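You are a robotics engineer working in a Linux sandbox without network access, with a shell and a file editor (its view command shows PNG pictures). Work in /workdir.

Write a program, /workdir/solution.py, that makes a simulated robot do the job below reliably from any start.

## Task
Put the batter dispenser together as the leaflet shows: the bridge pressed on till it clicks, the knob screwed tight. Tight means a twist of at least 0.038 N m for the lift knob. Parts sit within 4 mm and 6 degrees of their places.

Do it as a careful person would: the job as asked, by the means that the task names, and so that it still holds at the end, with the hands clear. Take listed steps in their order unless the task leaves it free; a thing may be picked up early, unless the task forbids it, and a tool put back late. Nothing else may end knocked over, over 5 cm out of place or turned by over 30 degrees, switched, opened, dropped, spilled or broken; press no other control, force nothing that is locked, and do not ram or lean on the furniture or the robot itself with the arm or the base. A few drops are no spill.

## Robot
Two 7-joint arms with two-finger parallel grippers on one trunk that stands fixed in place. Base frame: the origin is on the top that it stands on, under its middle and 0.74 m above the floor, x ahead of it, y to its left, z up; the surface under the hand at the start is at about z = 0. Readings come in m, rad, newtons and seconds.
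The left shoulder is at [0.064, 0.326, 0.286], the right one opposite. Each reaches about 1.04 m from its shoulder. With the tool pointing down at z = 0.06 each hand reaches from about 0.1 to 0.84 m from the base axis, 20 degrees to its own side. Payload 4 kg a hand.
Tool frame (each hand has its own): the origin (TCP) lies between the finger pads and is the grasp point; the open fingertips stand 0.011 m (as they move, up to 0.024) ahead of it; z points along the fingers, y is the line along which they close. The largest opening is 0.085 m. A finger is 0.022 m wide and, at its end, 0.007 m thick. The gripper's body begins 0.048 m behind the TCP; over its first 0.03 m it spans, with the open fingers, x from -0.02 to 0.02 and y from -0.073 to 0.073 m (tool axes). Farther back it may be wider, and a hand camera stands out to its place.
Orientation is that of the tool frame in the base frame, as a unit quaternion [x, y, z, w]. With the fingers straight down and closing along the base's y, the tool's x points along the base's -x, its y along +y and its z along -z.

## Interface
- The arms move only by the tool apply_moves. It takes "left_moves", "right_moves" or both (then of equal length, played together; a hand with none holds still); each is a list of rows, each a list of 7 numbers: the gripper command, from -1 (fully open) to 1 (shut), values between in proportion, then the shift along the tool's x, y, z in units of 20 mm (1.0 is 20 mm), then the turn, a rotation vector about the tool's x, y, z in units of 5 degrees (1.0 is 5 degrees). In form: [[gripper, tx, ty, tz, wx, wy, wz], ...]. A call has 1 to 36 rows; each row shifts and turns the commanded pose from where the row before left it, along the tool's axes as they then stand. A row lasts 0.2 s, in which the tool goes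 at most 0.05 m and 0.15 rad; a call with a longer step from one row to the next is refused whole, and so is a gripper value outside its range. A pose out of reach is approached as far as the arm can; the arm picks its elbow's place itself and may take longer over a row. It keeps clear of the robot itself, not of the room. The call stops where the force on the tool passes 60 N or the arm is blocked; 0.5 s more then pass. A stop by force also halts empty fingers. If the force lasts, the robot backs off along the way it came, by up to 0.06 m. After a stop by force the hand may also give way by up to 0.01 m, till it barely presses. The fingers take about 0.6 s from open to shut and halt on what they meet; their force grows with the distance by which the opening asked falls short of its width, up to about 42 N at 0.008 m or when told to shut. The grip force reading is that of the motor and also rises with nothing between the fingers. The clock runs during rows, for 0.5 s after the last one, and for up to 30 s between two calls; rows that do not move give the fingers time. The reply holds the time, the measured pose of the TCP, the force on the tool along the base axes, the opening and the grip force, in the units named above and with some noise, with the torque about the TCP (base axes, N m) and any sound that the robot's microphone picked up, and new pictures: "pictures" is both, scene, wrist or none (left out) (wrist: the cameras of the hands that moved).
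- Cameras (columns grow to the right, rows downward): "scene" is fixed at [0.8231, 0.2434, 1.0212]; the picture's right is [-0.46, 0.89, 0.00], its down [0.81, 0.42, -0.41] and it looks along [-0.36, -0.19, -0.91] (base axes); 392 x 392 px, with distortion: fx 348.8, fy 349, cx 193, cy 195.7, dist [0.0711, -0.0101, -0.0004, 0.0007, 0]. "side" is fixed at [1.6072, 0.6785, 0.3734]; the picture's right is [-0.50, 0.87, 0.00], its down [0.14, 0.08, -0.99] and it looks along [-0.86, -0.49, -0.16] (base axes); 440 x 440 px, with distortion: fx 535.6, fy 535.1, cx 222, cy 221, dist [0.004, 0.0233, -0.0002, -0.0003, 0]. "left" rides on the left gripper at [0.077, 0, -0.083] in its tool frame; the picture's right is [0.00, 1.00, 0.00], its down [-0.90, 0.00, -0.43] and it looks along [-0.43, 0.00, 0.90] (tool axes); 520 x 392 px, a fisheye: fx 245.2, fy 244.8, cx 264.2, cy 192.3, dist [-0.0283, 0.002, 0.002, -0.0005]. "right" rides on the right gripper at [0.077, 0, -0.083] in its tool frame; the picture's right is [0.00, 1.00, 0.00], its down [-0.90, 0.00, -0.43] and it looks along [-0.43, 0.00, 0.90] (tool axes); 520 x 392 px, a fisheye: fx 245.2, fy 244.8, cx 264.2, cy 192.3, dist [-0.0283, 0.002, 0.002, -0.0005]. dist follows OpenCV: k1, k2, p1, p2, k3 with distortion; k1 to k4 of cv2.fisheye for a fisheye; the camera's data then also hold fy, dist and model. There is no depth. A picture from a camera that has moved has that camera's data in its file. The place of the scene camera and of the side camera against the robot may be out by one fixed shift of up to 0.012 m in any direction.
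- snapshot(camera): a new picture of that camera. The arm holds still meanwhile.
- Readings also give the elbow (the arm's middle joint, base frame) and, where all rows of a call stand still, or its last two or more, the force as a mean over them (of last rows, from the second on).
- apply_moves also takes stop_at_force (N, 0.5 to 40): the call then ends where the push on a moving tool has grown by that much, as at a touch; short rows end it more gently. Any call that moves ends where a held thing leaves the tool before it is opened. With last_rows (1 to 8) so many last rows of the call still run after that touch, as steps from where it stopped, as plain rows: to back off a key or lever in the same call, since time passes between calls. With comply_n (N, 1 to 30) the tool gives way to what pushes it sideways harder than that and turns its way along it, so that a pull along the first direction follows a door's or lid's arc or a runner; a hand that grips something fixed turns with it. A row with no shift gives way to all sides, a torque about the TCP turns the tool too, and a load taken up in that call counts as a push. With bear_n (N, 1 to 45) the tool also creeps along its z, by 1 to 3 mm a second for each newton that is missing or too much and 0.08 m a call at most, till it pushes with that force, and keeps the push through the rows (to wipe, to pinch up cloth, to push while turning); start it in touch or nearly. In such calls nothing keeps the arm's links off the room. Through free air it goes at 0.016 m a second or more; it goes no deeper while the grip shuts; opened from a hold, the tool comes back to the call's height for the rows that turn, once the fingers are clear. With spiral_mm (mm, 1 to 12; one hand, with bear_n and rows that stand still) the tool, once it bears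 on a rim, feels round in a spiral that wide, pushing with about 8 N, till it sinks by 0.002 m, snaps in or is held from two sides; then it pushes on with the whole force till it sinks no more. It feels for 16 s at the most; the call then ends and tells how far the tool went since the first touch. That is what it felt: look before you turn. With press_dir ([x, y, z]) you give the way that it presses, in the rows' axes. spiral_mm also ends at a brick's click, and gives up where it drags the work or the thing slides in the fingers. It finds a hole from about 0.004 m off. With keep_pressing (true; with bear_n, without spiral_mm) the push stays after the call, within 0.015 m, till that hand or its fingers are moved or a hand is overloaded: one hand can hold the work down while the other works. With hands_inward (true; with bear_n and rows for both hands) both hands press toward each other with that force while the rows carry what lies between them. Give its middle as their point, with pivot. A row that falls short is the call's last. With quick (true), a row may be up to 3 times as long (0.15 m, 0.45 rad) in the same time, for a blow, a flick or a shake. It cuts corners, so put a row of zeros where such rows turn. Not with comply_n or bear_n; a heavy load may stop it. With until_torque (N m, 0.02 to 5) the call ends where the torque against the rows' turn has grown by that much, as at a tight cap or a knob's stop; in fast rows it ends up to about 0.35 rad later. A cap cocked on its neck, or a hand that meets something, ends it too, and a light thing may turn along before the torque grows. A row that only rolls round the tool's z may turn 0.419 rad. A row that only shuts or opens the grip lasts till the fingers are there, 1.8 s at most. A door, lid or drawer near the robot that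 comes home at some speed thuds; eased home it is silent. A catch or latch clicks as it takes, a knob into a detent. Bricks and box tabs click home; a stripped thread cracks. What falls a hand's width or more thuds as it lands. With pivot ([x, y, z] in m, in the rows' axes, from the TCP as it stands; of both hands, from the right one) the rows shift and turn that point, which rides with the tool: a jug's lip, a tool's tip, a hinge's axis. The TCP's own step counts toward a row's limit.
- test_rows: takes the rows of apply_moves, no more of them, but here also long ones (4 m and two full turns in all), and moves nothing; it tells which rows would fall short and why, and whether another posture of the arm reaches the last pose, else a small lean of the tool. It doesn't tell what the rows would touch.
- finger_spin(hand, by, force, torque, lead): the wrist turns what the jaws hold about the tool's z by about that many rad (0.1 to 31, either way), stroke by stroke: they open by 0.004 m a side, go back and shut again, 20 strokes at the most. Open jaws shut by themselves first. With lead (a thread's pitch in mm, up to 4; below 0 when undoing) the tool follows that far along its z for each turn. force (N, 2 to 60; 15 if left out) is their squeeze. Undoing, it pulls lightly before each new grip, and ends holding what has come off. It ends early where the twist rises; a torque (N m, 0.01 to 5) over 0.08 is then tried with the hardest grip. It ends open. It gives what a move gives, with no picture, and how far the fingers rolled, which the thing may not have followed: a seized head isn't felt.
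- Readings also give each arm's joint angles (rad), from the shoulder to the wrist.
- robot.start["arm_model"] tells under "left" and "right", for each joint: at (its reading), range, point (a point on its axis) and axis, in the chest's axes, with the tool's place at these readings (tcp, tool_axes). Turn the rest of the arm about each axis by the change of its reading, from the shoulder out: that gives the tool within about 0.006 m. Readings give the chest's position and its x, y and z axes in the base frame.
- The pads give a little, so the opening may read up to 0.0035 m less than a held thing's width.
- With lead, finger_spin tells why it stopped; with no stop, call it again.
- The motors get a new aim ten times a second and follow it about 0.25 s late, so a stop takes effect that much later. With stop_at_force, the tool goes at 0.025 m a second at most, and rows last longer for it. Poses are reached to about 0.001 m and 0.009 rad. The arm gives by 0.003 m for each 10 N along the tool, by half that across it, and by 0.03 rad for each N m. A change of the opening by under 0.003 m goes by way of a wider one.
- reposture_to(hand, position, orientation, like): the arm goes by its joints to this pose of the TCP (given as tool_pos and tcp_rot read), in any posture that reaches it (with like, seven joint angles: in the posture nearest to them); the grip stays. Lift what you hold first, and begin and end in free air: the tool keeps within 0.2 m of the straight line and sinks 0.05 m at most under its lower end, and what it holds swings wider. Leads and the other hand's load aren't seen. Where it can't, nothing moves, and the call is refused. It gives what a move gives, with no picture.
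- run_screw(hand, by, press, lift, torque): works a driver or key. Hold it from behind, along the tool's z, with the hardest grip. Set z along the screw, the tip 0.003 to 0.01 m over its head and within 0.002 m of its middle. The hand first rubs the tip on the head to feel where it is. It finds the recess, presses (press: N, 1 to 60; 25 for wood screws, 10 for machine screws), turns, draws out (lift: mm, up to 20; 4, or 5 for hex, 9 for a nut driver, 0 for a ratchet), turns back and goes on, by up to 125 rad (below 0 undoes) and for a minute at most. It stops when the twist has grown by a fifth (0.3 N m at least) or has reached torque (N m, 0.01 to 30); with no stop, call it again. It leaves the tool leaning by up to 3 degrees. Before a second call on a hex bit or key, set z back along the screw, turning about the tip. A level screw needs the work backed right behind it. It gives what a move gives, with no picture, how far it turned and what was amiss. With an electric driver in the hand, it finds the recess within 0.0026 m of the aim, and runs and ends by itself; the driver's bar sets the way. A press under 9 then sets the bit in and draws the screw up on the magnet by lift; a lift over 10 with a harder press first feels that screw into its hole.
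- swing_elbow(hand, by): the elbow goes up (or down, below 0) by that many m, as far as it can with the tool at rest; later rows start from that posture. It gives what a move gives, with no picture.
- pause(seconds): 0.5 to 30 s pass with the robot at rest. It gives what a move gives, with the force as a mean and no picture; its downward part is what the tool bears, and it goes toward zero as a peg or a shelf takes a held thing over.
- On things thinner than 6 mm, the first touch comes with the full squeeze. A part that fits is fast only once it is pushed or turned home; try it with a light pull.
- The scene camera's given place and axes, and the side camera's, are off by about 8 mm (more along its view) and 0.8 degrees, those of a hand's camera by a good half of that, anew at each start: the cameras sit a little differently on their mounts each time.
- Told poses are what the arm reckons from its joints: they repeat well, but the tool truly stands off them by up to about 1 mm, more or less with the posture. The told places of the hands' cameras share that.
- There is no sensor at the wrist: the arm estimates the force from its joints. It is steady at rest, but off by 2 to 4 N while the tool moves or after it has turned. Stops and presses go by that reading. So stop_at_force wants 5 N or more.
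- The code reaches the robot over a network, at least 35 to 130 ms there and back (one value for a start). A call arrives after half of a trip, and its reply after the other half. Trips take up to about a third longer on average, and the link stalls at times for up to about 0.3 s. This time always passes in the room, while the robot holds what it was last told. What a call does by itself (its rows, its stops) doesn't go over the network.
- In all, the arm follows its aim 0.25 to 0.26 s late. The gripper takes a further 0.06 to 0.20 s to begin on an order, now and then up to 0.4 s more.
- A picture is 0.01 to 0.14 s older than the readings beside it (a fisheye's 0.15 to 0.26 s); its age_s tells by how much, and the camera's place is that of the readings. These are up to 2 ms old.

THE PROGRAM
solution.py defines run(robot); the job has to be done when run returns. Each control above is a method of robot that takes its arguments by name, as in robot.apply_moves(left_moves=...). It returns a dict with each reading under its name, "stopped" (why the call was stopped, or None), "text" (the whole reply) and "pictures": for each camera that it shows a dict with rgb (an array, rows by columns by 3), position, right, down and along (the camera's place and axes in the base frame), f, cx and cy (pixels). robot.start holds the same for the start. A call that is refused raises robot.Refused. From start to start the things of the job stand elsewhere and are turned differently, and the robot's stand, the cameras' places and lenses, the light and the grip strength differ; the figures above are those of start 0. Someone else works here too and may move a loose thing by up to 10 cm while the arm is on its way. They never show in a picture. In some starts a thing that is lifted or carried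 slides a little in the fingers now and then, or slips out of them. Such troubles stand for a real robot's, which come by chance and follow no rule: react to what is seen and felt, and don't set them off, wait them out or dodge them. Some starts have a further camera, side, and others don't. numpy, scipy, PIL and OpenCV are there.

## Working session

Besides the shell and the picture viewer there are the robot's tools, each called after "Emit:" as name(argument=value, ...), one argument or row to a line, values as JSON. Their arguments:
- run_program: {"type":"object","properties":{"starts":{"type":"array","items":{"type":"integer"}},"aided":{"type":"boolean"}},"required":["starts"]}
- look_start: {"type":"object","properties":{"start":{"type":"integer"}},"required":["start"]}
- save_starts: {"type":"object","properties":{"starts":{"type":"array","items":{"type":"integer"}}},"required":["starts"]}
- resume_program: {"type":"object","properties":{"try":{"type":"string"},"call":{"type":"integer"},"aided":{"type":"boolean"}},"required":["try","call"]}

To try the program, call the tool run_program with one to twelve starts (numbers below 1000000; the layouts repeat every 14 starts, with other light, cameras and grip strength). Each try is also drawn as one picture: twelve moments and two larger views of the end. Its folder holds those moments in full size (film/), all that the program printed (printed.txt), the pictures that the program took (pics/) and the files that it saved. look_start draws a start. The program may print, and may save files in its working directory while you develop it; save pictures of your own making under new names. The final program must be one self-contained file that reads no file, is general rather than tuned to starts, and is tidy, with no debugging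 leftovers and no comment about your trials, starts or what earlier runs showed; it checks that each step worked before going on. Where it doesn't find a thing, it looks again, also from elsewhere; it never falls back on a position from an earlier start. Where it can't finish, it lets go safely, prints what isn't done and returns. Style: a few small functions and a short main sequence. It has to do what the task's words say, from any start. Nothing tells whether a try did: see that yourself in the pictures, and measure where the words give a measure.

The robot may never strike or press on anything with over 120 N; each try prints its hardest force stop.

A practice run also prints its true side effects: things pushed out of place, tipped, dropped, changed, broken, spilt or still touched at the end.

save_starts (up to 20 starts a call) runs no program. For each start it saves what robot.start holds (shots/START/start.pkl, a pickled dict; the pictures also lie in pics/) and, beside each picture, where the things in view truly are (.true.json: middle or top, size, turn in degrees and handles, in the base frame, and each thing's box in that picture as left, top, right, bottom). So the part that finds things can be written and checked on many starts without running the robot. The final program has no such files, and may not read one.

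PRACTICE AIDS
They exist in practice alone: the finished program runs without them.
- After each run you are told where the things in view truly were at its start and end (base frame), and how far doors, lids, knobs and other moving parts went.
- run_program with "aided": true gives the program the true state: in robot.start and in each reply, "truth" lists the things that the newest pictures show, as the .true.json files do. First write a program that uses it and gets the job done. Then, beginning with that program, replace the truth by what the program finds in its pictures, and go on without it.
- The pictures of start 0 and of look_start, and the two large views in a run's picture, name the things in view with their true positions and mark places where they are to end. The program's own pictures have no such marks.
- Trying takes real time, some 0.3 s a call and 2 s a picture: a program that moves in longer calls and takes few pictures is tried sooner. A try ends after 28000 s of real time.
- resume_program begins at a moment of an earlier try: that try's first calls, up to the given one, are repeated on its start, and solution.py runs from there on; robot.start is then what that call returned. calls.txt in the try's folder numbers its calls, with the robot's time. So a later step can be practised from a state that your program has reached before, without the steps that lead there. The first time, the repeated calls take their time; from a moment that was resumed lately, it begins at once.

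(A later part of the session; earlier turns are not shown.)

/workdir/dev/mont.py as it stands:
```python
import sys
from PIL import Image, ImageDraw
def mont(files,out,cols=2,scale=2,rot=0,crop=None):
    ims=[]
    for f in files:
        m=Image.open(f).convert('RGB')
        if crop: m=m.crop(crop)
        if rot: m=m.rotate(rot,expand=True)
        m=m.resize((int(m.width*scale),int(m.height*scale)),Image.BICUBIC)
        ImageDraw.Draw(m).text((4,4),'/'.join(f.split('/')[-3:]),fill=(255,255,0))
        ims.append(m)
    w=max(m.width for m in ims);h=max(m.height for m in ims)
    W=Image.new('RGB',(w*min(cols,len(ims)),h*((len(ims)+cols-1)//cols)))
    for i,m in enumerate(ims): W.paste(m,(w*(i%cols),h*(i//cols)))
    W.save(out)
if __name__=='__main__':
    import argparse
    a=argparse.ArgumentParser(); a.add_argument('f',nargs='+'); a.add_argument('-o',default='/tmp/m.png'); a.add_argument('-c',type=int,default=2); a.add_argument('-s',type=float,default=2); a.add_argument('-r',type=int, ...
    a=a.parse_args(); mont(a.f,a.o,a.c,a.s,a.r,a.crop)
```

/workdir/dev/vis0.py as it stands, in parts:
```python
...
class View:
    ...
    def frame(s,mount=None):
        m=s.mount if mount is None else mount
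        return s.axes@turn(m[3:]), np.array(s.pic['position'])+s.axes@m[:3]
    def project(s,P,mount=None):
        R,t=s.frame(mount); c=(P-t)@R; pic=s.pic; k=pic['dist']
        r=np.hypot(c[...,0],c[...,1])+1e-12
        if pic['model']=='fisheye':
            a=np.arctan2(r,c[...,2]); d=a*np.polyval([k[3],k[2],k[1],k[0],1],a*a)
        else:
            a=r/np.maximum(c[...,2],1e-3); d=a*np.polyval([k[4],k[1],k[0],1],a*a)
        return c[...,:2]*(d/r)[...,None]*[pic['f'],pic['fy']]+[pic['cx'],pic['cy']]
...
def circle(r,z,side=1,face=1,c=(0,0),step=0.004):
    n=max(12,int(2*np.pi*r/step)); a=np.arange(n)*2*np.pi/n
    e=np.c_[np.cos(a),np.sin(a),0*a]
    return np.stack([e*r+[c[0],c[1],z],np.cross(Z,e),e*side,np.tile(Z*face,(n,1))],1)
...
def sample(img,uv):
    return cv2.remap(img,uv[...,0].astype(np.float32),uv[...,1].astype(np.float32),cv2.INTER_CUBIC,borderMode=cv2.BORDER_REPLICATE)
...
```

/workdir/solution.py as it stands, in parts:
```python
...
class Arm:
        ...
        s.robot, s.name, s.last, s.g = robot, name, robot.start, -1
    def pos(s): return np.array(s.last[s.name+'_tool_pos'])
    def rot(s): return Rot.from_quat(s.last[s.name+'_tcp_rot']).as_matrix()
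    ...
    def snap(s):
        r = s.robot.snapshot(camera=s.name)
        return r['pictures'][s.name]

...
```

View /tmp/m1.png

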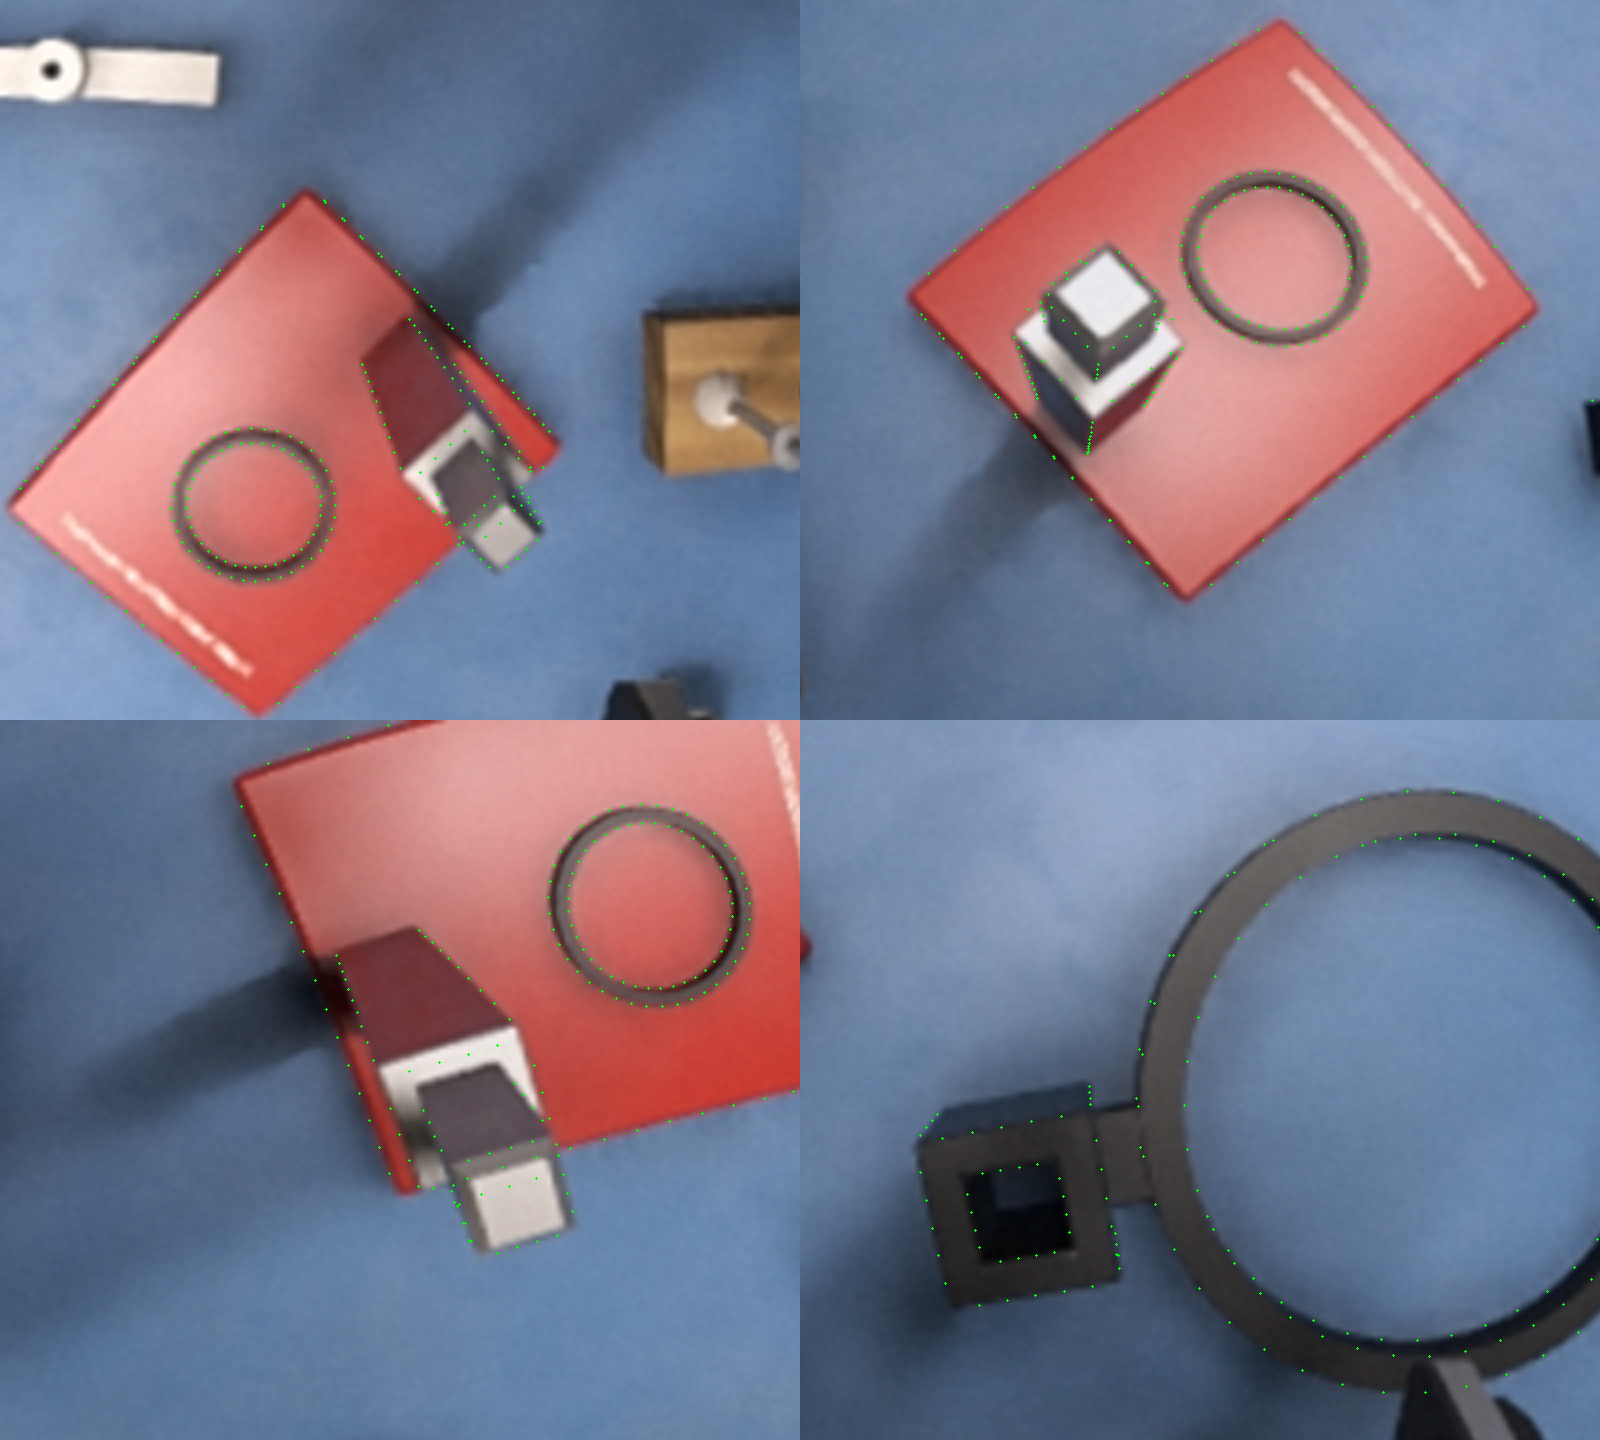

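```bash
cd /workdir/dev; cat >> vis0.py <<'EOF'
def rectify(v,o,u,w,ur,wr,ppm=5000,grid=0.01):
    """plane through o spanned by u (right), w (up)"""
    a=np.arange(ur[0],ur[1],1/ppm); b=np.arange(wr[1],wr[0],-1/ppm)
    P=np.array(o)+a[None,:,None]*np.array(u)+b[:,None,None]*np.array(w)
    im=np.clip(sample(v.pic['rgb'].astype(np.float32),v.project(P)),0,255); im=(255*(im/255)**0.7).astype(np.uint8).copy()
    for g in np.arange(np.ceil(wr[0]/grid)*grid,wr[1],grid):
        y=int((wr[1]-g)*ppm); cv2.putText(im,'%d'%round(g*1000),(0,y+4),0,.4,(255,255,0))
        for h in np.arange(np.ceil(ur[0]/grid)*grid,ur[1],grid): cv2.circle(im,(int((h-ur[0])*ppm),y),1,(0,255,0),-1)
    for h in np.arange(np.ceil(ur[0]/grid)*grid,ur[1],grid): cv2.putText(im,'%d'%round(h*1000),(int((h-ur[0])*ppm)-8,10),0,.35,(255,255,0))
    return im
def facing(v,xy,ur,wr,ppm=5000):
    d=np.array([*xy,0])-v.frame()[1]; d[2]=0; d/=np.linalg.norm(d)
    return rectify(v,[*xy,0],np.cross(d,Z),Z,ur,wr,ppm)
def hcat(ims):
    h=max(i.shape[0] for i in ims)
    return np.hstack([np.pad(i,((0,h-i.shape[0]),(0,4),(0,0))) for i in ims])
def vcat(ims):
    return hcat([i.transpose(1,0,2) for i in ims]).transpose(1,0,2)
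def show(im,f='/tmp/m1.png'): cv2.imwrite(f,np.ascontiguousarray(im[...,::-1]))
EOF
cat > m2.py <<'EOF'
from vis0 import *
log=pickle.load(open('../runs/004_start13/log.pkl','rb'))
x=pickle.load(open('/tmp/x1.pkl','rb')); m=np.array([x['m%d'%i] for i in range(6)])
V=[View(l[2],m) for l in log]
ims=[facing(V[14],(.3075,-.03),(-.02,.02),(0,.2)),facing(V[6],(.3075,-.03),(-.02,.02),(0,.2)),facing(V[6],(.2658,-.035),(-.02,.02),(0,.08)),facing(V[7],(.224,-.040),(-.025,.025),(0,.08)),facing(V[10],(.74,-.109),(-.07,.07),(-.02,.17))]
a=np.radians(-5)
b=vcat([rectify(V[i],[.552,-.142,z],[np.cos(a),np.sin(a),0],[-np.sin(a),np.cos(a),0],(-.065,.065),(-.025,.025),4000) for i,z in ((11,.015),(11,.027),(10,.015),(2,.015))])
show(hcat([ims[0],ims[1],vcat(ims[2:4]),ims[4],b]))
EOF
python3 m2.py
```

```text
(no output)
```

View /tmp/m1.png

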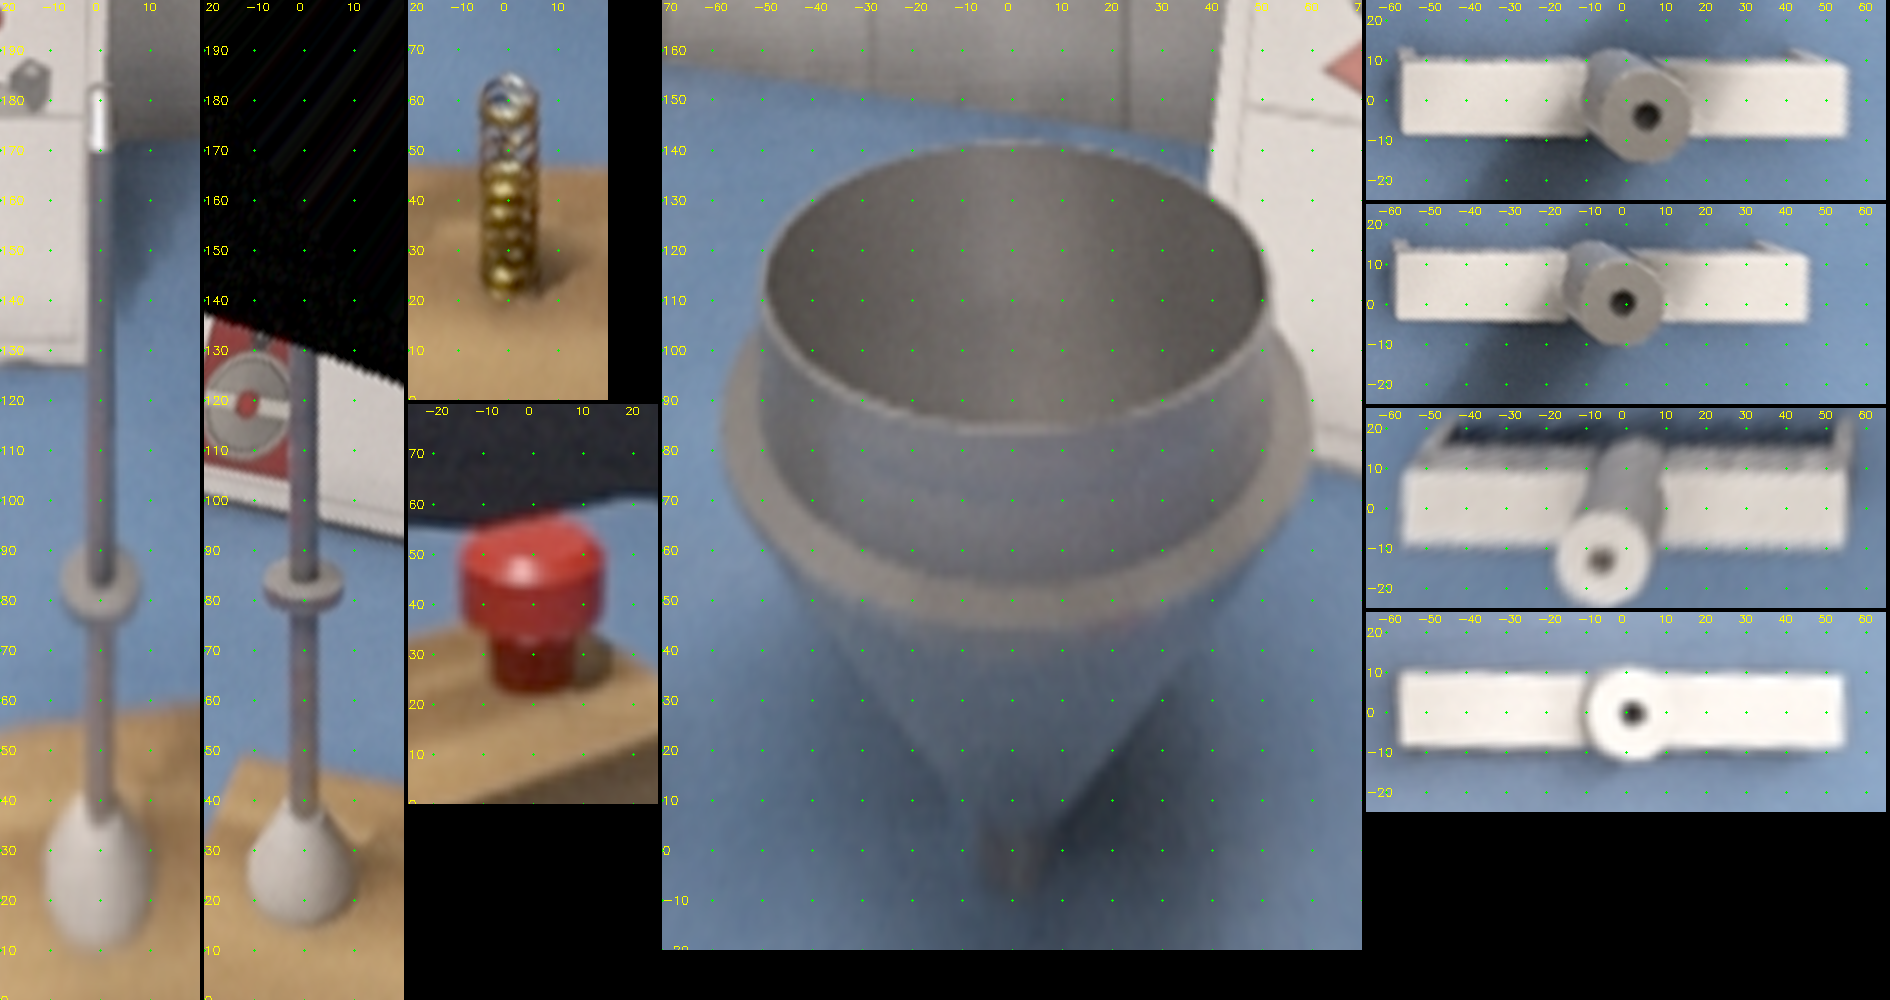

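```bash
cd /workdir; cat > dev/exp1.py <<'EOF'
import numpy as np, cv2, pickle
from scipy.spatial.transform import Rotation as Rot
np.set_printoptions(precision=4,suppress=True,linewidth=160)
X,Y,Z=np.eye(3)
LOG=[]
def turn(v): return Rot.from_rotvec(v).as_matrix()
def pose(p=(0,0,0),R=np.eye(3)):
    T=np.eye(4);T[:3,:3]=R;T[:3,3]=p;return T
def up(T,dz): return pose(Z*dz)@T
def tool(p,yaw,tilt=0): return pose(p,turn(Z*yaw)@turn(X*np.pi)@turn(Y*tilt))
class Hand:
    def __init__(s,robot,name):
        s.robot,s.name,s.r,s.g=robot,name,robot.start,-1; s.side=1 if name=='left' else -1
        s.sh=np.array([.06,.33*s.side,.2857])
    def read(s,k): return np.array(s.r[s.name+'_'+k])
    @property
    def T(s): return pose(s.read('tool_pos'),Rot.from_quat(s.read('tcp_rot')).as_matrix())
    def posture(s,T):
        w=T[:3,3]-.3095*T[:3,2]-s.sh; az=np.arctan2(w[1],w[0])
        q4=np.arccos(np.clip((w@w-.4208**2-.3143**2)/(2*.4208*.3143),-1,1))
        q2=np.arctan2(np.hypot(w[0],w[1]),w[2])-np.arctan2(.3143*np.sin(q4),.4208+.3143*np.cos(q4))
        a,b,c=Rot.from_matrix((turn(Z*az)@turn(Y*(q2+q4))).T@T[:3,:3]@turn(Z*np.pi)).as_euler('ZYZ')
        return np.array([-s.side*az,q2,0,q4,s.side*a,b,s.side*c])
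    def note(s,tag):
        r=s.r; extra=[l for l in r['text'].split('\n') if not l.startswith(('left_','right_','chest','t:','left j','right j'))]
        print(f"{r['t']:.1f} {tag} {s.name[0]} p",s.read('tool_pos'),'F',s.read('force'),'M',s.read('wrist_torque'),'w',s.read('grip_width'),s.read('grasp_force'),extra)
    def play(s,rows,**kw):
        rows=[[float(v) for v in r] for r in rows]
        for i in range(0,len(rows),36):
            s.r=s.robot.apply_moves(**{s.name+'_moves':rows[i:i+36]},**kw)
            if s.r['stopped']: s.note('STOP'); break
    def move(s,T,step=.03,**kw):
        T0=s.T; w=Rot.from_matrix(T0[:3,:3].T@T[:3,:3]).as_rotvec(); d=T[:3,3]-T0[:3,3]
        n=max(1,int(np.ceil(max(np.linalg.norm(d)/step,np.linalg.norm(w)/.13))))
        s.play([[s.g,*((T0[:3,:3]@turn(w*i/n)).T@d/n/.02),*(np.degrees(w/n)/5)] for i in range(n)],**kw)
    def grip(s,w):
        s.g=float(np.clip(1-2*w/.085,-1,1)); s.play([[s.g,0,0,0,0,0,0]]); s.note('grip')
    def raised(s,T,z):
        T=up(T,max(0,z-T[2,3]))
        while s.posture(T)[3]<.4:
            d=s.sh-T[:3,3]; d[2]=0; T=pose(.01*d/np.linalg.norm(d))@T
        return T
    def swing(s,T):
        s.r=s.robot.reposture_to(hand=s.name,position=T[:3,3].tolist(),orientation=Rot.from_matrix(T[:3,:3]).as_quat().tolist(),like=s.posture(T).tolist())
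        if s.r['stopped']: s.note('STOP')
    def travel(s,T,z=.3):
        s.move(s.raised(s.T,z)); s.swing(s.raised(T,z)); s.move(T)
    def look(s,tag):
        s.r=s.robot.pause(seconds=.5); r=s.robot.snapshot(camera=s.name)
        tr={t['name'].split()[-1]:t for t in r.get('truth') or []}
        LOG.append((tag,s.name,r['pictures'][s.name],{k:v for k,v in s.r.items() if k!='pictures'},tr))
        pickle.dump(LOG,open('log.pkl','wb')); s.note('look '+tag)
        return tr
def truth(robot,*names):
    tr={t['name'].split()[-1]:t for t in robot.snapshot(camera='scene')['truth']}
    for n in names:
        if n in tr: print('   truth',n,tr[n]['centre'],tr[n]['yaw'],tr[n]['tilt'],tr[n]['foot_top_z'])
    return tr
def xy(t): return np.array([*t['centre'][:2],0])
def best(h,Ts): return min(Ts,key=lambda T:abs(h.posture(T)[6])+10*max(0,.5-h.posture(T)[3]))
EOF
cat dev/exp1.py > solution.py; cat >> solution.py <<'EOF'
def run(robot):
    L,R=Hand(robot,'left'),Hand(robot,'right')
    R.swing(tool([.36,-.30,.5],0)); L.swing(tool([.36,.30,.5],0))
    tr=truth(robot)
    def stand():
        t=truth(robot,'stand')['stand']; a=np.radians(t['yaw']); return xy(t),a,turn(Z*a)@Y
    S,a,u=stand()
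    # cup
    h=R; G=best(h,[tool(xy(tr['cup'])+Z*.022,k*np.pi/2) for k in range(4)])
    h.travel(up(G,.08)); t=h.look('cup'); G[:2,3]=t['cup']['centre'][:2]; h.grip(.07); h.move(G); h.grip(0); h.move(up(G,.08)); h.look('cup held')
    P=best(h,[tool(S-.015*u+Z*.032,a-np.pi/2+k*np.pi/4) for k in (-1,1)])
    h.travel(up(P,.06)); h.look('cup over'); S,a,u=stand(); P[:2,3]=(S-.015*u)[:2]; h.move(up(P,.012)); h.move(up(P,-.004),.001,stop_at_force=6); h.look('cup down'); h.grip(.062); h.move(up(P,.2)); h.look('cup done'); truth(robot,'cup')
    h.travel(tool([.36,-.30,.5],0))
    # hoop
    h=L; t=tr['bracket']; b=np.radians(t['yaw']); sock=xy(t)+turn(Z*b)@Y*.0625
    G=tool(sock+Z*.024,b+np.pi/2); print(h.posture(G))
    h.travel(up(G,.08)); h.look('hoop'); h.grip(.05); h.move(G); h.grip(0); h.move(up(G,.08)); h.look('hoop held'); truth(robot,'bracket')
    S,a,u=stand(); P=tool(S+.065*u+Z*(.144+.024),a+np.pi/2); print(h.posture(P))
    h.travel(up(P,.055)); h.look('hoop over'); h.move(up(P,.04)); h.move(up(P,-.004),.0015,stop_at_force=8); h.look('hoop down'); truth(robot,'bracket','stand')
    h.play([[h.g,0,0,0,0,0,0]]*8,bear_n=15,spiral_mm=4); h.note('spiral'); h.grip(.05); h.move(up(P,.1)); h.look('hoop done'); truth(robot,'bracket','stand')
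    # hopper
    C=xy(tr['hopper']); az=np.arctan2(*(C-h.sh)[1::-1]); G=tool(C+Z*.122,az); G=G@pose(Y*.0495)
    h.travel(up(G,.08)); h.look('hopper'); h.grip(.03); h.move(G); h.grip(0); h.move(up(G,.12),.01); h.look('hopper held'); truth(robot,'hopper')
    S,a,u=stand(); A=S-.015*u
    P=best(h,[tool(A+Z*(.057+.113),a+k*np.pi/2)@pose(Y*.0495) for k in (1,3)])
    h.travel(up(P,.13),.34); h.look('hopper over'); h.move(up(P,.02)); h.move(up(P,-.006),.001,stop_at_force=6); h.look('hopper down'); truth(robot,'hopper','stand'); h.grip(.03); h.move(up(P,.1)); h.look('hopper done'); truth(robot,'hopper','stand')
    h.travel(tool([.36,.30,.5],0))
    # rod
    h=R; G=best(h,[tool(xy(tr['rod'])+Z*.17,k*np.pi/2) for k in range(4)])
    h.travel(up(G,.08)); h.look('rod'); h.grip(.03); h.move(G); h.grip(0); h.move(up(G,.05),.01); h.look('rod held'); truth(robot,'rod')
    P=best(h,[tool(A+Z*.21,a+k*np.pi/2) for k in range(4)])
    h.travel(up(P,.16),.39); h.look('rod over'); h.move(up(P,.04)); h.look('rod near'); h.move(up(P,-.015),.001,stop_at_force=6); h.look('rod down'); truth(robot,'rod','hopper'); h.grip(.03); h.look('rod free'); h.move(up(P,.08)); h.look('rod done'); truth(robot,'rod','hopper')
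EOF
```

```text
(no output)
```

Emit:
run_program(
  starts=[1],
  aided=true,
)

```text
start 1: the program crashed; ended at 75 s after 48 calls; force stops 0; side effects: bd bracket is still touched; picture: runs/005_start1/film.png
truly, at the start (base frame, m): dispenser stand middle [0.263, 0.077, 0.089], turned -84.0 degrees; drip cup middle [0.401, 0.022, 0.015], turned 10.0 degrees; hoop bracket middle [0.222, 0.264, 0.017], turned -72.0 degrees; batter hopper middle [0.255, 0.456, 0.069], turned -105.0 degrees; valve rod middle [0.268, -0.212, 0.096], turned -114.0 degrees; valve spring middle [0.251, -0.25, 0.045], turned -114.0 degrees; guide bridge middle [0.117, 0.02, 0.014], turned -61.0 degrees; lift knob middle [0.234, -0.289, 0.04], turned -114.0 degrees; leaflet middle [0.587, 0.073, 0.133], turned -88.0 degrees; parts block middle [0.251, -0.25, 0.023], turned -114.0 degrees; draining pot middle [0.255, 0.456, 0.052], turned -105.0 degrees
truly, at the end (base frame, m): dispenser stand middle [0.263, 0.077, 0.089], turned -84.0 degrees; drip cup middle [0.249, 0.076, 0.027], turned 63.0 degrees; hoop bracket middle [0.219, 0.265, 0.291], turned -72.0 degrees; batter hopper middle [0.255, 0.456, 0.069], turned -105.0 degrees; valve rod middle [0.268, -0.212, 0.096], turned -114.0 degrees; valve spring middle [0.251, -0.25, 0.045], turned -114.0 degrees; guide bridge middle [0.117, 0.02, 0.014], turned -61.0 degrees; lift knob middle [0.234, -0.289, 0.04], turned -114.0 degrees; draining pot middle [0.255, 0.456, 0.052], turned -105.0 degrees; leaflet middle [0.587, 0.073, 0.133], turned -88.0 degrees
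tand [0.263, 0.077, 0.089] -84.0 0 [0.0, 0.178]
41.4 STOP r p [0.2475 0.0753 0.0393] F [-0.4 -0.5  0.6] M [-0.03 -0.1   0.08] w 0.0496 33.3 ["stopped in row 9 (right hand): the force on the tool changed by as much as was asked; the commanded pose now lies on the row's line, as far along as the tool got"]
42.4 look cup down r p [0.2476 0.0754 0.0393] F [-0.5 -0.3  0.2] M [-0.08 -0.1   0.08] w 0.0496 33.5 []
43.5 grip r p [0.2476 0.0754 0.0392] F [-0.5  0.  -0.3] M [-0.06 -0.11  0.06] w 0.0624 0.1 []
47.3 look cup done r p [0.249  0.0756 0.2307] F [-0.6 -1.5 -0.8] M [ 0.32 -0.05  0.02] w 0.0624 0.0 []
   truth cup [0.249, 0.076, 0.027] 63.0 0 [0.012, 0.042]
[ 0.2078  0.5355  0.      2.5692 -0.      0.0368 -0.5219]
61.9 look hoop l p [0.2816 0.2832 0.1041] F [ 0.5 -4.7 -3.9] M [0.64 0.13 0.46] w 0.0851 0.0 []
63.1 grip l p [0.2815 0.2832 0.1041] F [ 0.  -4.9 -4.1] M [0.68 0.07 0.47] w 0.0504 0.2 []
70.5 grip l p [0.2832 0.2828 0.0242] F [-0.3 -5.4 -2.3] M [ 0.78 -0.13  0.41] w 0.028 33.8 []
72.8 look hoop held l p [0.2788 0.2838 0.1039] F [-2.1 -3.6 -4.2] M [ 0.49 -0.26  0.28] w 0.028 33.9 []
   truth bracket [0.218, 0.264, 0.096] -72.0 1 [0.077, 0.114]
   truth stand [0.263, 0.077, 0.089] -84.0 0 [0.0, 0.178]
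[ 0.7437  0.311   0.      1.9865 -0.      0.8441 -0.8484]
Traceback (most recent call last):
  File "solution.py", line 79, in run
    h.travel(up(P,.055)); h.look('hoop over'); h.move(up(P,.04)); h.move(up(P,-.004),.0015,stop_at_force=8); h.look('hoop down'); truth(robot,'bracket','stand')
    ~~~~~~~~^^^^^^^^^^^^
  File "solution.py", line 47, in travel
    s.move(s.raised(s.T,z)); s.swing(s.raised(T,z)); s.move(T)
                             ~~~~~~~^^^^^^^^^^^^^^^
  File "solution.py", line 44, in swing
    s.r=s.robot.reposture_to(hand=s.name,position=T[:3,3].tolist(),orientation=Rot.from_matrix(T[:3,:3]).as_quat().tolist(),like=s.posture(T).tolist())
        ~~~~~~~~~~~~~~~~~~~~^^^^^^^^^^^^^^^^^^^^^^^^^^^^^^^^^^^^^^^^^^^^^^^^^^^^^^^^^^^^^^^^^^^^^^^^^^^^^^^^^^^^^^^^^^^^^^^^^^^^^^^^^^^^^^^^^^^^^^^^^^^
Refused: it found no way there; nothing moved
```

```bash
cd /workdir; head -12 runs/005_start1/printed.txt | cut -c1-220; python3 dev/mont.py runs/005_start1/film/11*.png $(ls runs/005_start1/pics/*_right.png | sed -n '3p;4p;5p') $(ls runs/005_start1/pics/*_left.png | sed -n '2p;3p') -c 3 -s 1.1 -o /tmp/m1.png
```

```text
   truth stand [0.263, 0.077, 0.089] -84.0 0 [0.0, 0.178]
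24.0 look cup r p [0.4017 0.022  0.1028] F [-0.1 -1.   1. ] M [0.08 0.37 0.04] w 0.0851 0.1 []
25.0 grip r p [0.4017 0.022  0.1028] F [-0.1 -1.   0.9] M [0.1  0.37 0.03] w 0.0703 0.1 []
27.9 grip r p [0.4015 0.0226 0.0237] F [-0.8 -2.7  5.9] M [0.28 0.17 0.17] w 0.0496 33.4 []
30.1 look cup held r p [0.4002 0.0213 0.1002] F [ 0.3 -1.1  0.7] M [0.12 0.45 0.07] w 0.0496 32.8 []
37.6 look cup over r p [0.249  0.0762 0.0923] F [-0.3 -0.2  0.2] M [-0.03 -0.01  0.01] w 0.0496 33.5 []
   truth stand [0.263, 0.077, 0.089] -84.0 0 [0.0, 0.178]
41.4 STOP r p [0.2475 0.0753 0.0393] F [-0.4 -0.5  0.6] M [-0.03 -0.1   0.08] w 0.0496 33.3 ["stopped in row 9 (right hand): the force on the tool changed by as much as was asked; the commanded pose now lies on the row's
42.4 look cup down r p [0.2476 0.0754 0.0393] F [-0.5 -0.3  0.2] M [-0.08 -0.1   0.08] w 0.0496 33.5 []
43.5 grip r p [0.2476 0.0754 0.0392] F [-0.5  0.  -0.3] M [-0.06 -0.11  0.06] w 0.0624 0.1 []
47.3 look cup done r p [0.249  0.0756 0.2307] F [-0.6 -1.5 -0.8] M [ 0.32 -0.05  0.02] w 0.0624 0.0 []
   truth cup [0.249, 0.076, 0.027] 63.0 0 [0.012, 0.042]
```

View /tmp/m1.png

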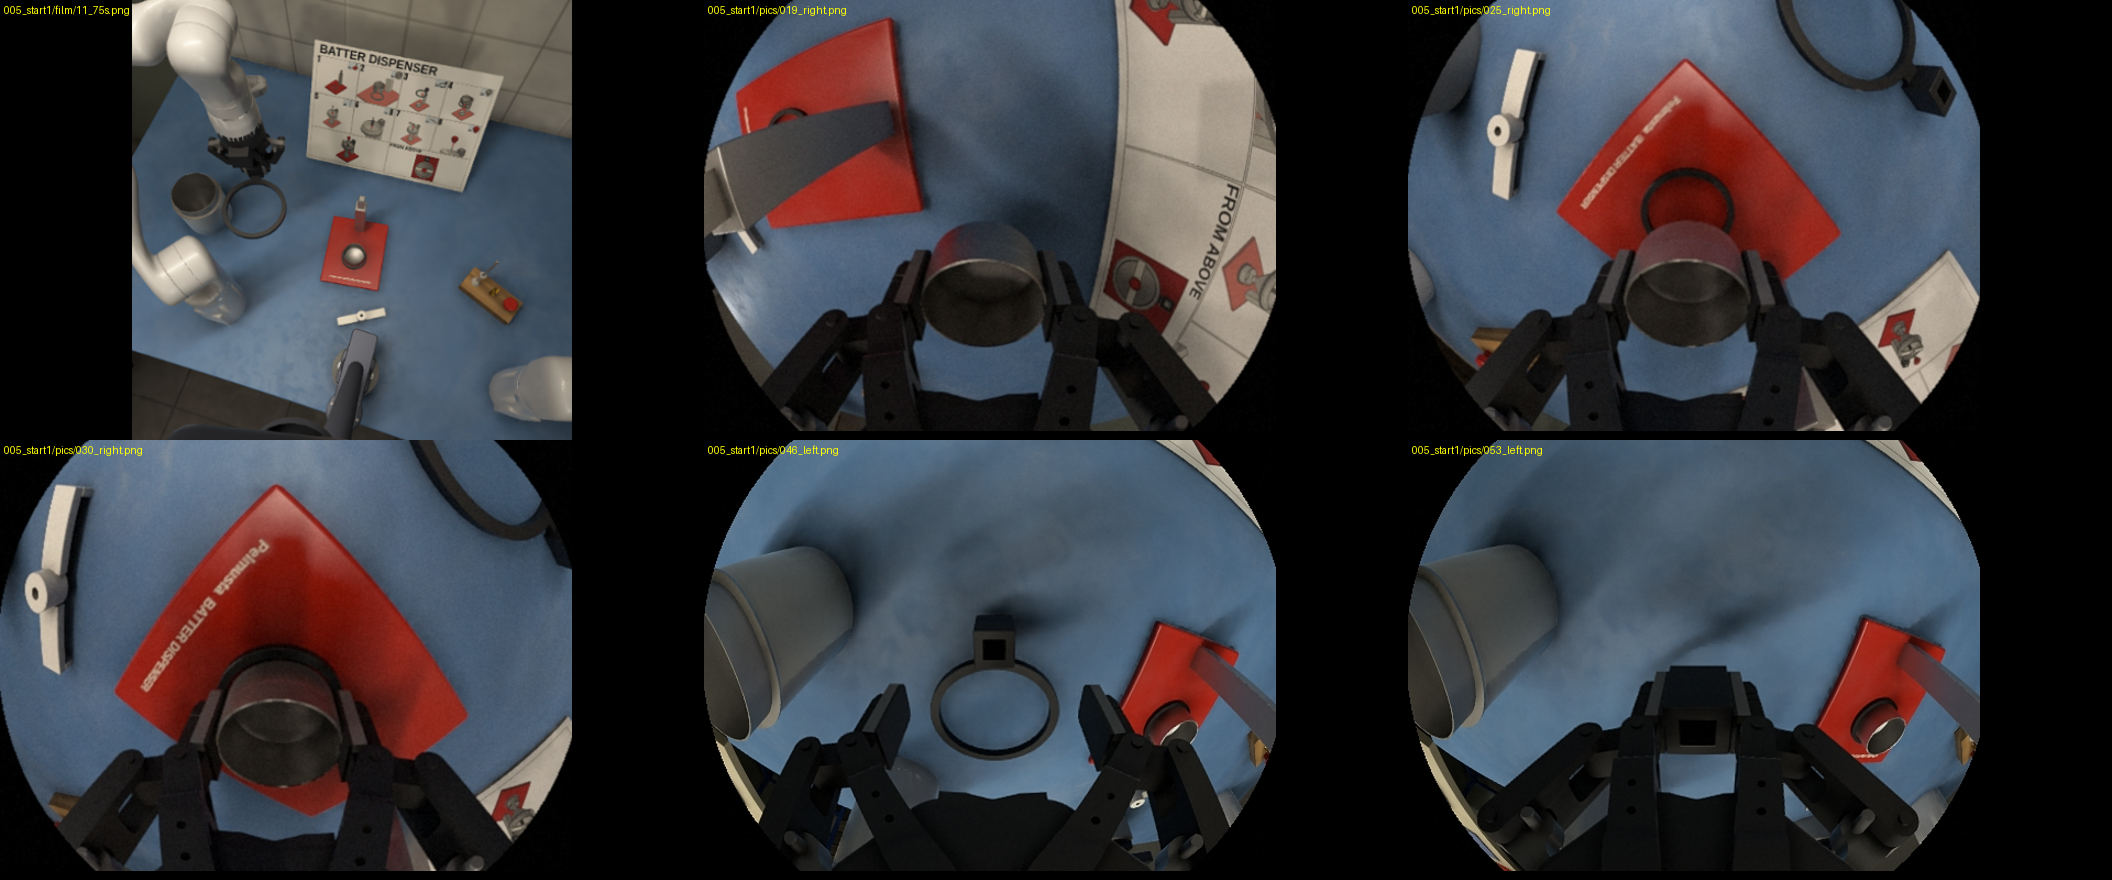

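```bash
cd /workdir/dev; cat > m3.py <<'EOF'
from vis0 import *
ims=[]
for s,h,u in ((7,'right',[1,0,0]),(4,'left',[1,0,0]),(13,'left',[0,1,0])):
    st=pickle.load(open(f'../shots/{s}/start.pkl','rb')); v=View(st['pictures']['side'])
    ims.append(rectify(v,st[h+'_tool_pos'],u,Z,(-.14,.14),(-.03,.27),1500,.02))
st=pickle.load(open(f'../shots/7/start.pkl','rb')); v=View(st['pictures']['side'])
ims.append(rectify(v,[0,0,0],[1,0,0],Z,(-.24,.16),(-.03,.5),1000,.04))
st=pickle.load(open(f'../shots/9/start.pkl','rb')); v=View(st['pictures']['side'])
ims.append(rectify(v,[0,0,0],[1,0,0],Z,(-.44,.26),(-.03,1.2),450,.1))
show(hcat(ims))
EOF
python3 m3.py
```

```text
(no output)
```

View /tmp/m1.png

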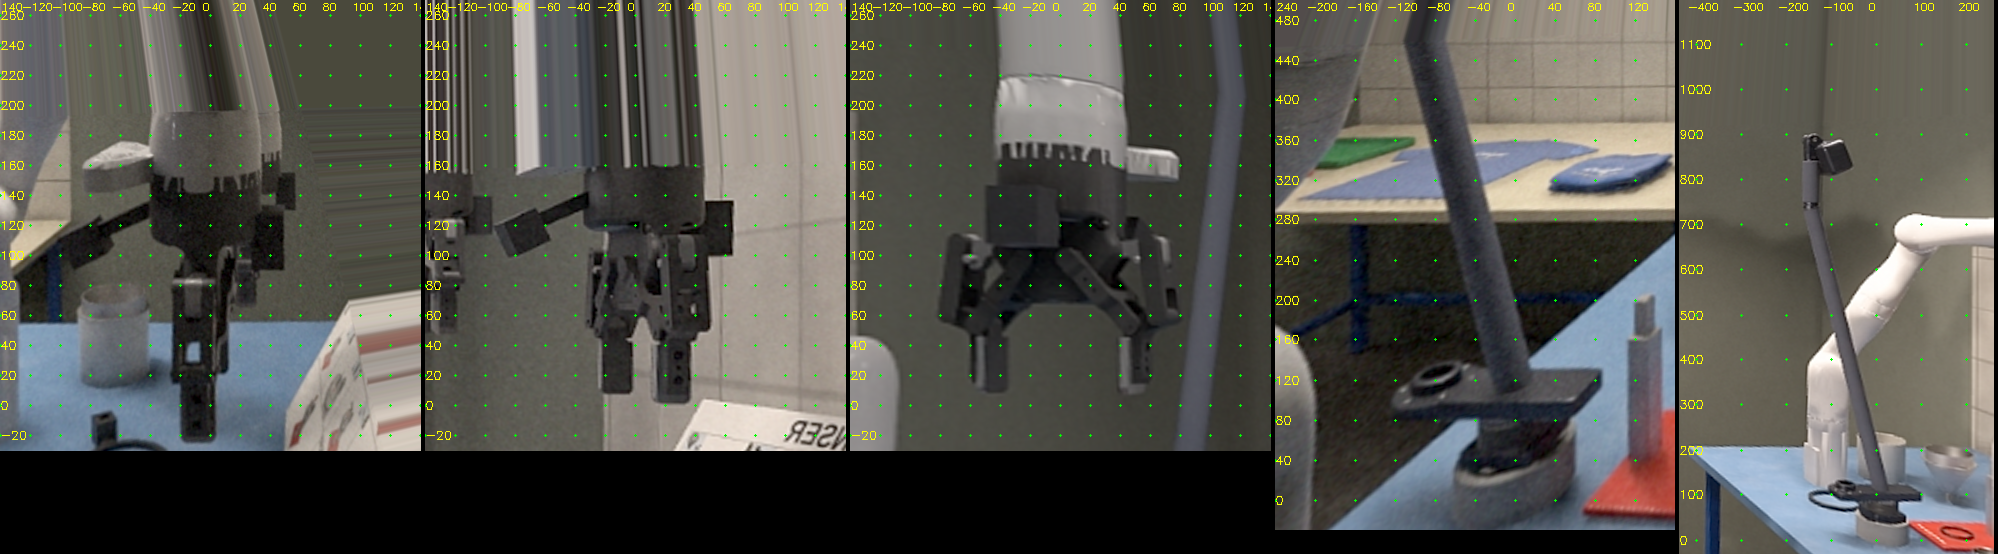

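```bash
cd /workdir; cat >> dev/exp1.py <<'EOF'
from scipy.spatial import cKDTree
def spin(a): return pose(R=turn(Z*a))
def beads(p,q,r): 
    n=int(np.linalg.norm(np.subtract(q,p))/.01)+2
    return np.c_[np.linspace(p,q,n),np.full(n,r)]
HAND=np.concatenate([beads([0,-.055,-.045],[0,.055,-.045],.02),beads([0,-.05,-.08],[0,.05,-.08],.022),beads([0,0,-.13],[0,0,-.31],.045),
   beads([.085,0,-.1],[.05,0,-.12],.025),beads([-.045,-.01,-.1],[-.045,.01,-.1],.025),beads([.06,-.03,-.15],[.06,.03,-.15],.018)])[::2]
TRUNK=np.concatenate([beads([-.1,0,.1],[.07,0,.1],.028),beads([0,0,0],[0,0,.05],.055),beads([0,0,.1],[-.15,0,.74],.02),beads([.06,.33,0],[.06,.33,.3],.055),beads([.06,-.33,0],[.06,-.33,.3],.055)])
def cost(h,T,obs):
    c=0
    for dz in (0,.11):
        U=up(T,dz); q=h.posture(U)
        c+=10*(max(0,.7-q[3])+max(0,q[3]-2.25)*2+max(0,.45-q[5])+max(0,q[5]-1.8)*2+max(0,abs(q[4])-2.5)+max(0,abs(q[6])-2.7))
        if q[3]<.15: c+=100
        P=HAND[:,:3]@U[:3,:3].T+U[:3,3]
        gap=(np.linalg.norm(P[:,None]-obs[None,:,:3],axis=2)-HAND[:,3:]-obs[:,3]).min()
        c+=(max(0,.04-gap)/.02)**2+50*(gap<0)
    return c+2*(1+T[2,2])*3
def plan(hands,at,goal,holds,spins,obs):
    out=[]
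    for h in hands:
        for H in holds:
            a,G=min(((cost(h,at@spin(s)@H,obs),s) for s in spins)); b,P=min(((cost(h,goal@spin(s)@H,obs),s) for s in spins))
            out.append((a+b,a,b,h,spin(G)@H,spin(P)@H))
    o=min(out,key=lambda o:o[0]); print('plan',o[3].name,o[1],o[2],o[3].posture(at@o[4]),o[3].posture(goal@o[5])); return o[3:]
def true_pose(t,dy=0):
    return pose([*t['centre'][:2],t['foot_top_z'][0]],turn(Z*np.radians(t['yaw'])))@pose(Y*dy)
ROUND=np.arange(16)*np.pi/8
TILTS=np.radians([0,15,-15,30,-30,45,-45])
def pads(p,yaw=0,tilt=0): return tool(p,yaw,tilt)@pose(-Z*.012)
def obstacles(tr,skip):
    o=[TRUNK]; S=true_pose(tr['stand'],-.015); post=S[:3]@[0,.08,0,1]
    o.append(beads(post,post+Z*.17,.016))
    L=true_pose(tr['leaflet'])
    for x in np.linspace(-.21,.21,12): o.append(beads(L[:3]@[x,-.0965,0,1],L[:3]@[x,.05,.265,1],.005)[::3])
    for n,r in (('rod',.005),('pot',.056),('hopper',.056)):
        if n in tr and n not in skip: o.append(beads(xy(tr[n]),xy(tr[n])+Z*(tr[n]['foot_top_z'][1]-r/2),r))
    return np.concatenate(o)
def park(h): h.travel(tool([.36,.30*h.side,.5],0))
EOF
cat dev/exp1.py > solution.py; cat >> solution.py <<'EOF'
def run(robot):
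    L,R=Hand(robot,'left'),Hand(robot,'right'); hands=[L,R]
    for h in hands: h.swing(tool([.36,.30*h.side,.5],0))
    tr=truth(robot); last=[None]
    def fetch(n,dy,gz,holds,spins,w,safe,hover):
        tr.update(truth(robot)); at=true_pose(tr[n],dy); goal=up(true_pose(tr['stand'],-.015),gz)
        h,G,P=plan(hands,at,goal,holds,spins,obstacles(tr,[n]+(['pot'] if n=='hopper' else [])))
        if last[0] not in (None,h): last[0].r=h.r=last[0].r; park(last[0]); h.r=last[0].r
        last[0]=h
        h.travel(up(at@G,.08)); tr.update(h.look(n)); at=true_pose(tr[n],dy); h.grip(w); h.move(at@G,.015); h.grip(0); h.move(up(at@G,.12),.015); h.look(n+' held'); truth(robot,n)
        h.travel(up(goal@P,hover),safe); tr.update(h.look(n+' over')); goal=up(true_pose(tr['stand'],-.015),gz)
        return h,goal@P
    h,P=fetch('cup',0,.012,[pads(Z*.02,0,t) for t in TILTS],ROUND,.07,.3,.06)
    h.move(up(P,.01)); h.move(up(P,-.004),.001,stop_at_force=6); print(P[:3,3]); h.look('cup down'); h.grip(.062); h.move(up(P,.1)); h.look('cup done'); truth(robot,'cup')
    h,P=fetch('bracket',-.0175,.144,[pads([0,.08,.022],k*np.pi/2,t) for t in TILTS for k in range(4)],[0],.045,.3,.055)
    h.move(up(P,.04)); h.move(up(P,-.004),.0015,stop_at_force=8); print(P[:3,3]); h.look('hoop down'); truth(robot,'bracket','stand')
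    if h.T[2,3]>P[2,3]+.005: h.play([[h.g,0,0,0,0,0,0]]*8,bear_n=15,spiral_mm=4); h.note('spiral')
    h.grip(.045); h.move(up(P,.1)); h.look('hoop done'); truth(robot,'bracket','stand')
    h,P=fetch('hopper',0,.057,[pads([0,s*.0495,.113],0,t) for t in TILTS for s in (1,-1)],ROUND,.03,.34,.13)
    h.move(up(P,.015)); h.move(up(P,-.006),.001,stop_at_force=6); print(P[:3,3]); h.look('hopper down'); truth(robot,'hopper','stand'); h.grip(.03); h.move(up(P,.1)); h.look('hopper done'); truth(robot,'hopper','stand')
    h,P=fetch('rod',0,.057,[pads(Z*.15)],ROUND,.03,.39,.14)
    h.move(up(P,.04)); h.look('rod near'); h.move(up(P,-.015),.001,stop_at_force=6); print(P[:3,3]); h.look('rod down'); truth(robot,'rod','hopper'); h.grip(.03); h.look('rod free'); h.move(up(P,.08)); h.look('rod done'); truth(robot,'rod','hopper')
EOF
```

```text
(no output)
```

Emit:
run_program(
  starts=[4],
  aided=true,
)

```text
start 4: the program crashed; ended at 16 s after 4 calls; force stops 0; side effects: none; picture: runs/006_start4/film.png
truly, at the start (base frame, m): dispenser stand middle [0.289, 0.02, 0.089], turned -66.0 degrees; drip cup middle [0.141, -0.178, 0.015], turned -8.0 degrees; hoop bracket middle [0.343, 0.283, 0.017], turned 95.0 degrees; batter hopper middle [0.317, 0.512, 0.069], turned -68.0 degrees; valve rod middle [0.356, -0.239, 0.096], turned -60.0 degrees; valve spring middle [0.377, -0.276, 0.045], turned -60.0 degrees; guide bridge middle [0.431, -0.08, 0.014], turned -94.0 degrees; lift knob middle [0.398, -0.312, 0.04], turned -60.0 degrees; leaflet middle [0.61, 0.187, 0.133], turned -94.0 degrees; parts block middle [0.377, -0.276, 0.023], turned -60.0 degrees; draining pot middle [0.317, 0.512, 0.052], turned -68.0 degrees
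truly, at the end (base frame, m): dispenser stand middle [0.289, 0.02, 0.089], turned -66.0 degrees; drip cup middle [0.141, -0.178, 0.015], turned -8.0 degrees; hoop bracket middle [0.343, 0.283, 0.017], turned 95.0 degrees; batter hopper middle [0.317, 0.512, 0.069], turned -68.0 degrees; valve rod middle [0.356, -0.239, 0.096], turned -60.0 degrees; valve spring middle [0.377, -0.276, 0.045], turned -60.0 degrees; guide bridge middle [0.431, -0.08, 0.014], turned -94.0 degrees; lift knob middle [0.398, -0.312, 0.04], turned -60.0 degrees
Traceback (most recent call last):
  File "solution.py", line 112, in run
    h,P=fetch('cup',0,.012,[pads(Z*.02,0,t) for t in TILTS],ROUND,.07,.3,.06)
        ~~~~~^^^^^^^^^^^^^^^^^^^^^^^^^^^^^^^^^^^^^^^^^^^^^^^^^^^^^^^^^^^^^^^^
  File "solution.py", line 106, in fetch
    h,G,P=plan(hands,at,goal,holds,spins,obstacles(tr,[n]+(['pot'] if n=='hopper' else [])))
                                         ~~~~~~~~~^^^^^^^^^^^^^^^^^^^^^^^^^^^^^^^^^^^^^^^^^
  File "solution.py", line 94, in obstacles
    L=true_pose(tr['leaflet'])
                ~~^^^^^^^^^^^
KeyError: 'leaflet'
```

```bash
cd /workdir; python3 - <<'EOF'
s=open('solution.py').read()
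s=s.replace("tr=truth(robot); last=[None]","tr={t['name'].split()[-1]:t for t in robot.start['truth']}; last=[None]")
s=s.replace("last[0].r=h.r=last[0].r; park(last[0]); h.r=last[0].r","park(last[0]); h.r=last[0].r")
open('solution.py','w').write(s)
EOF
```

```text
(no output)
```

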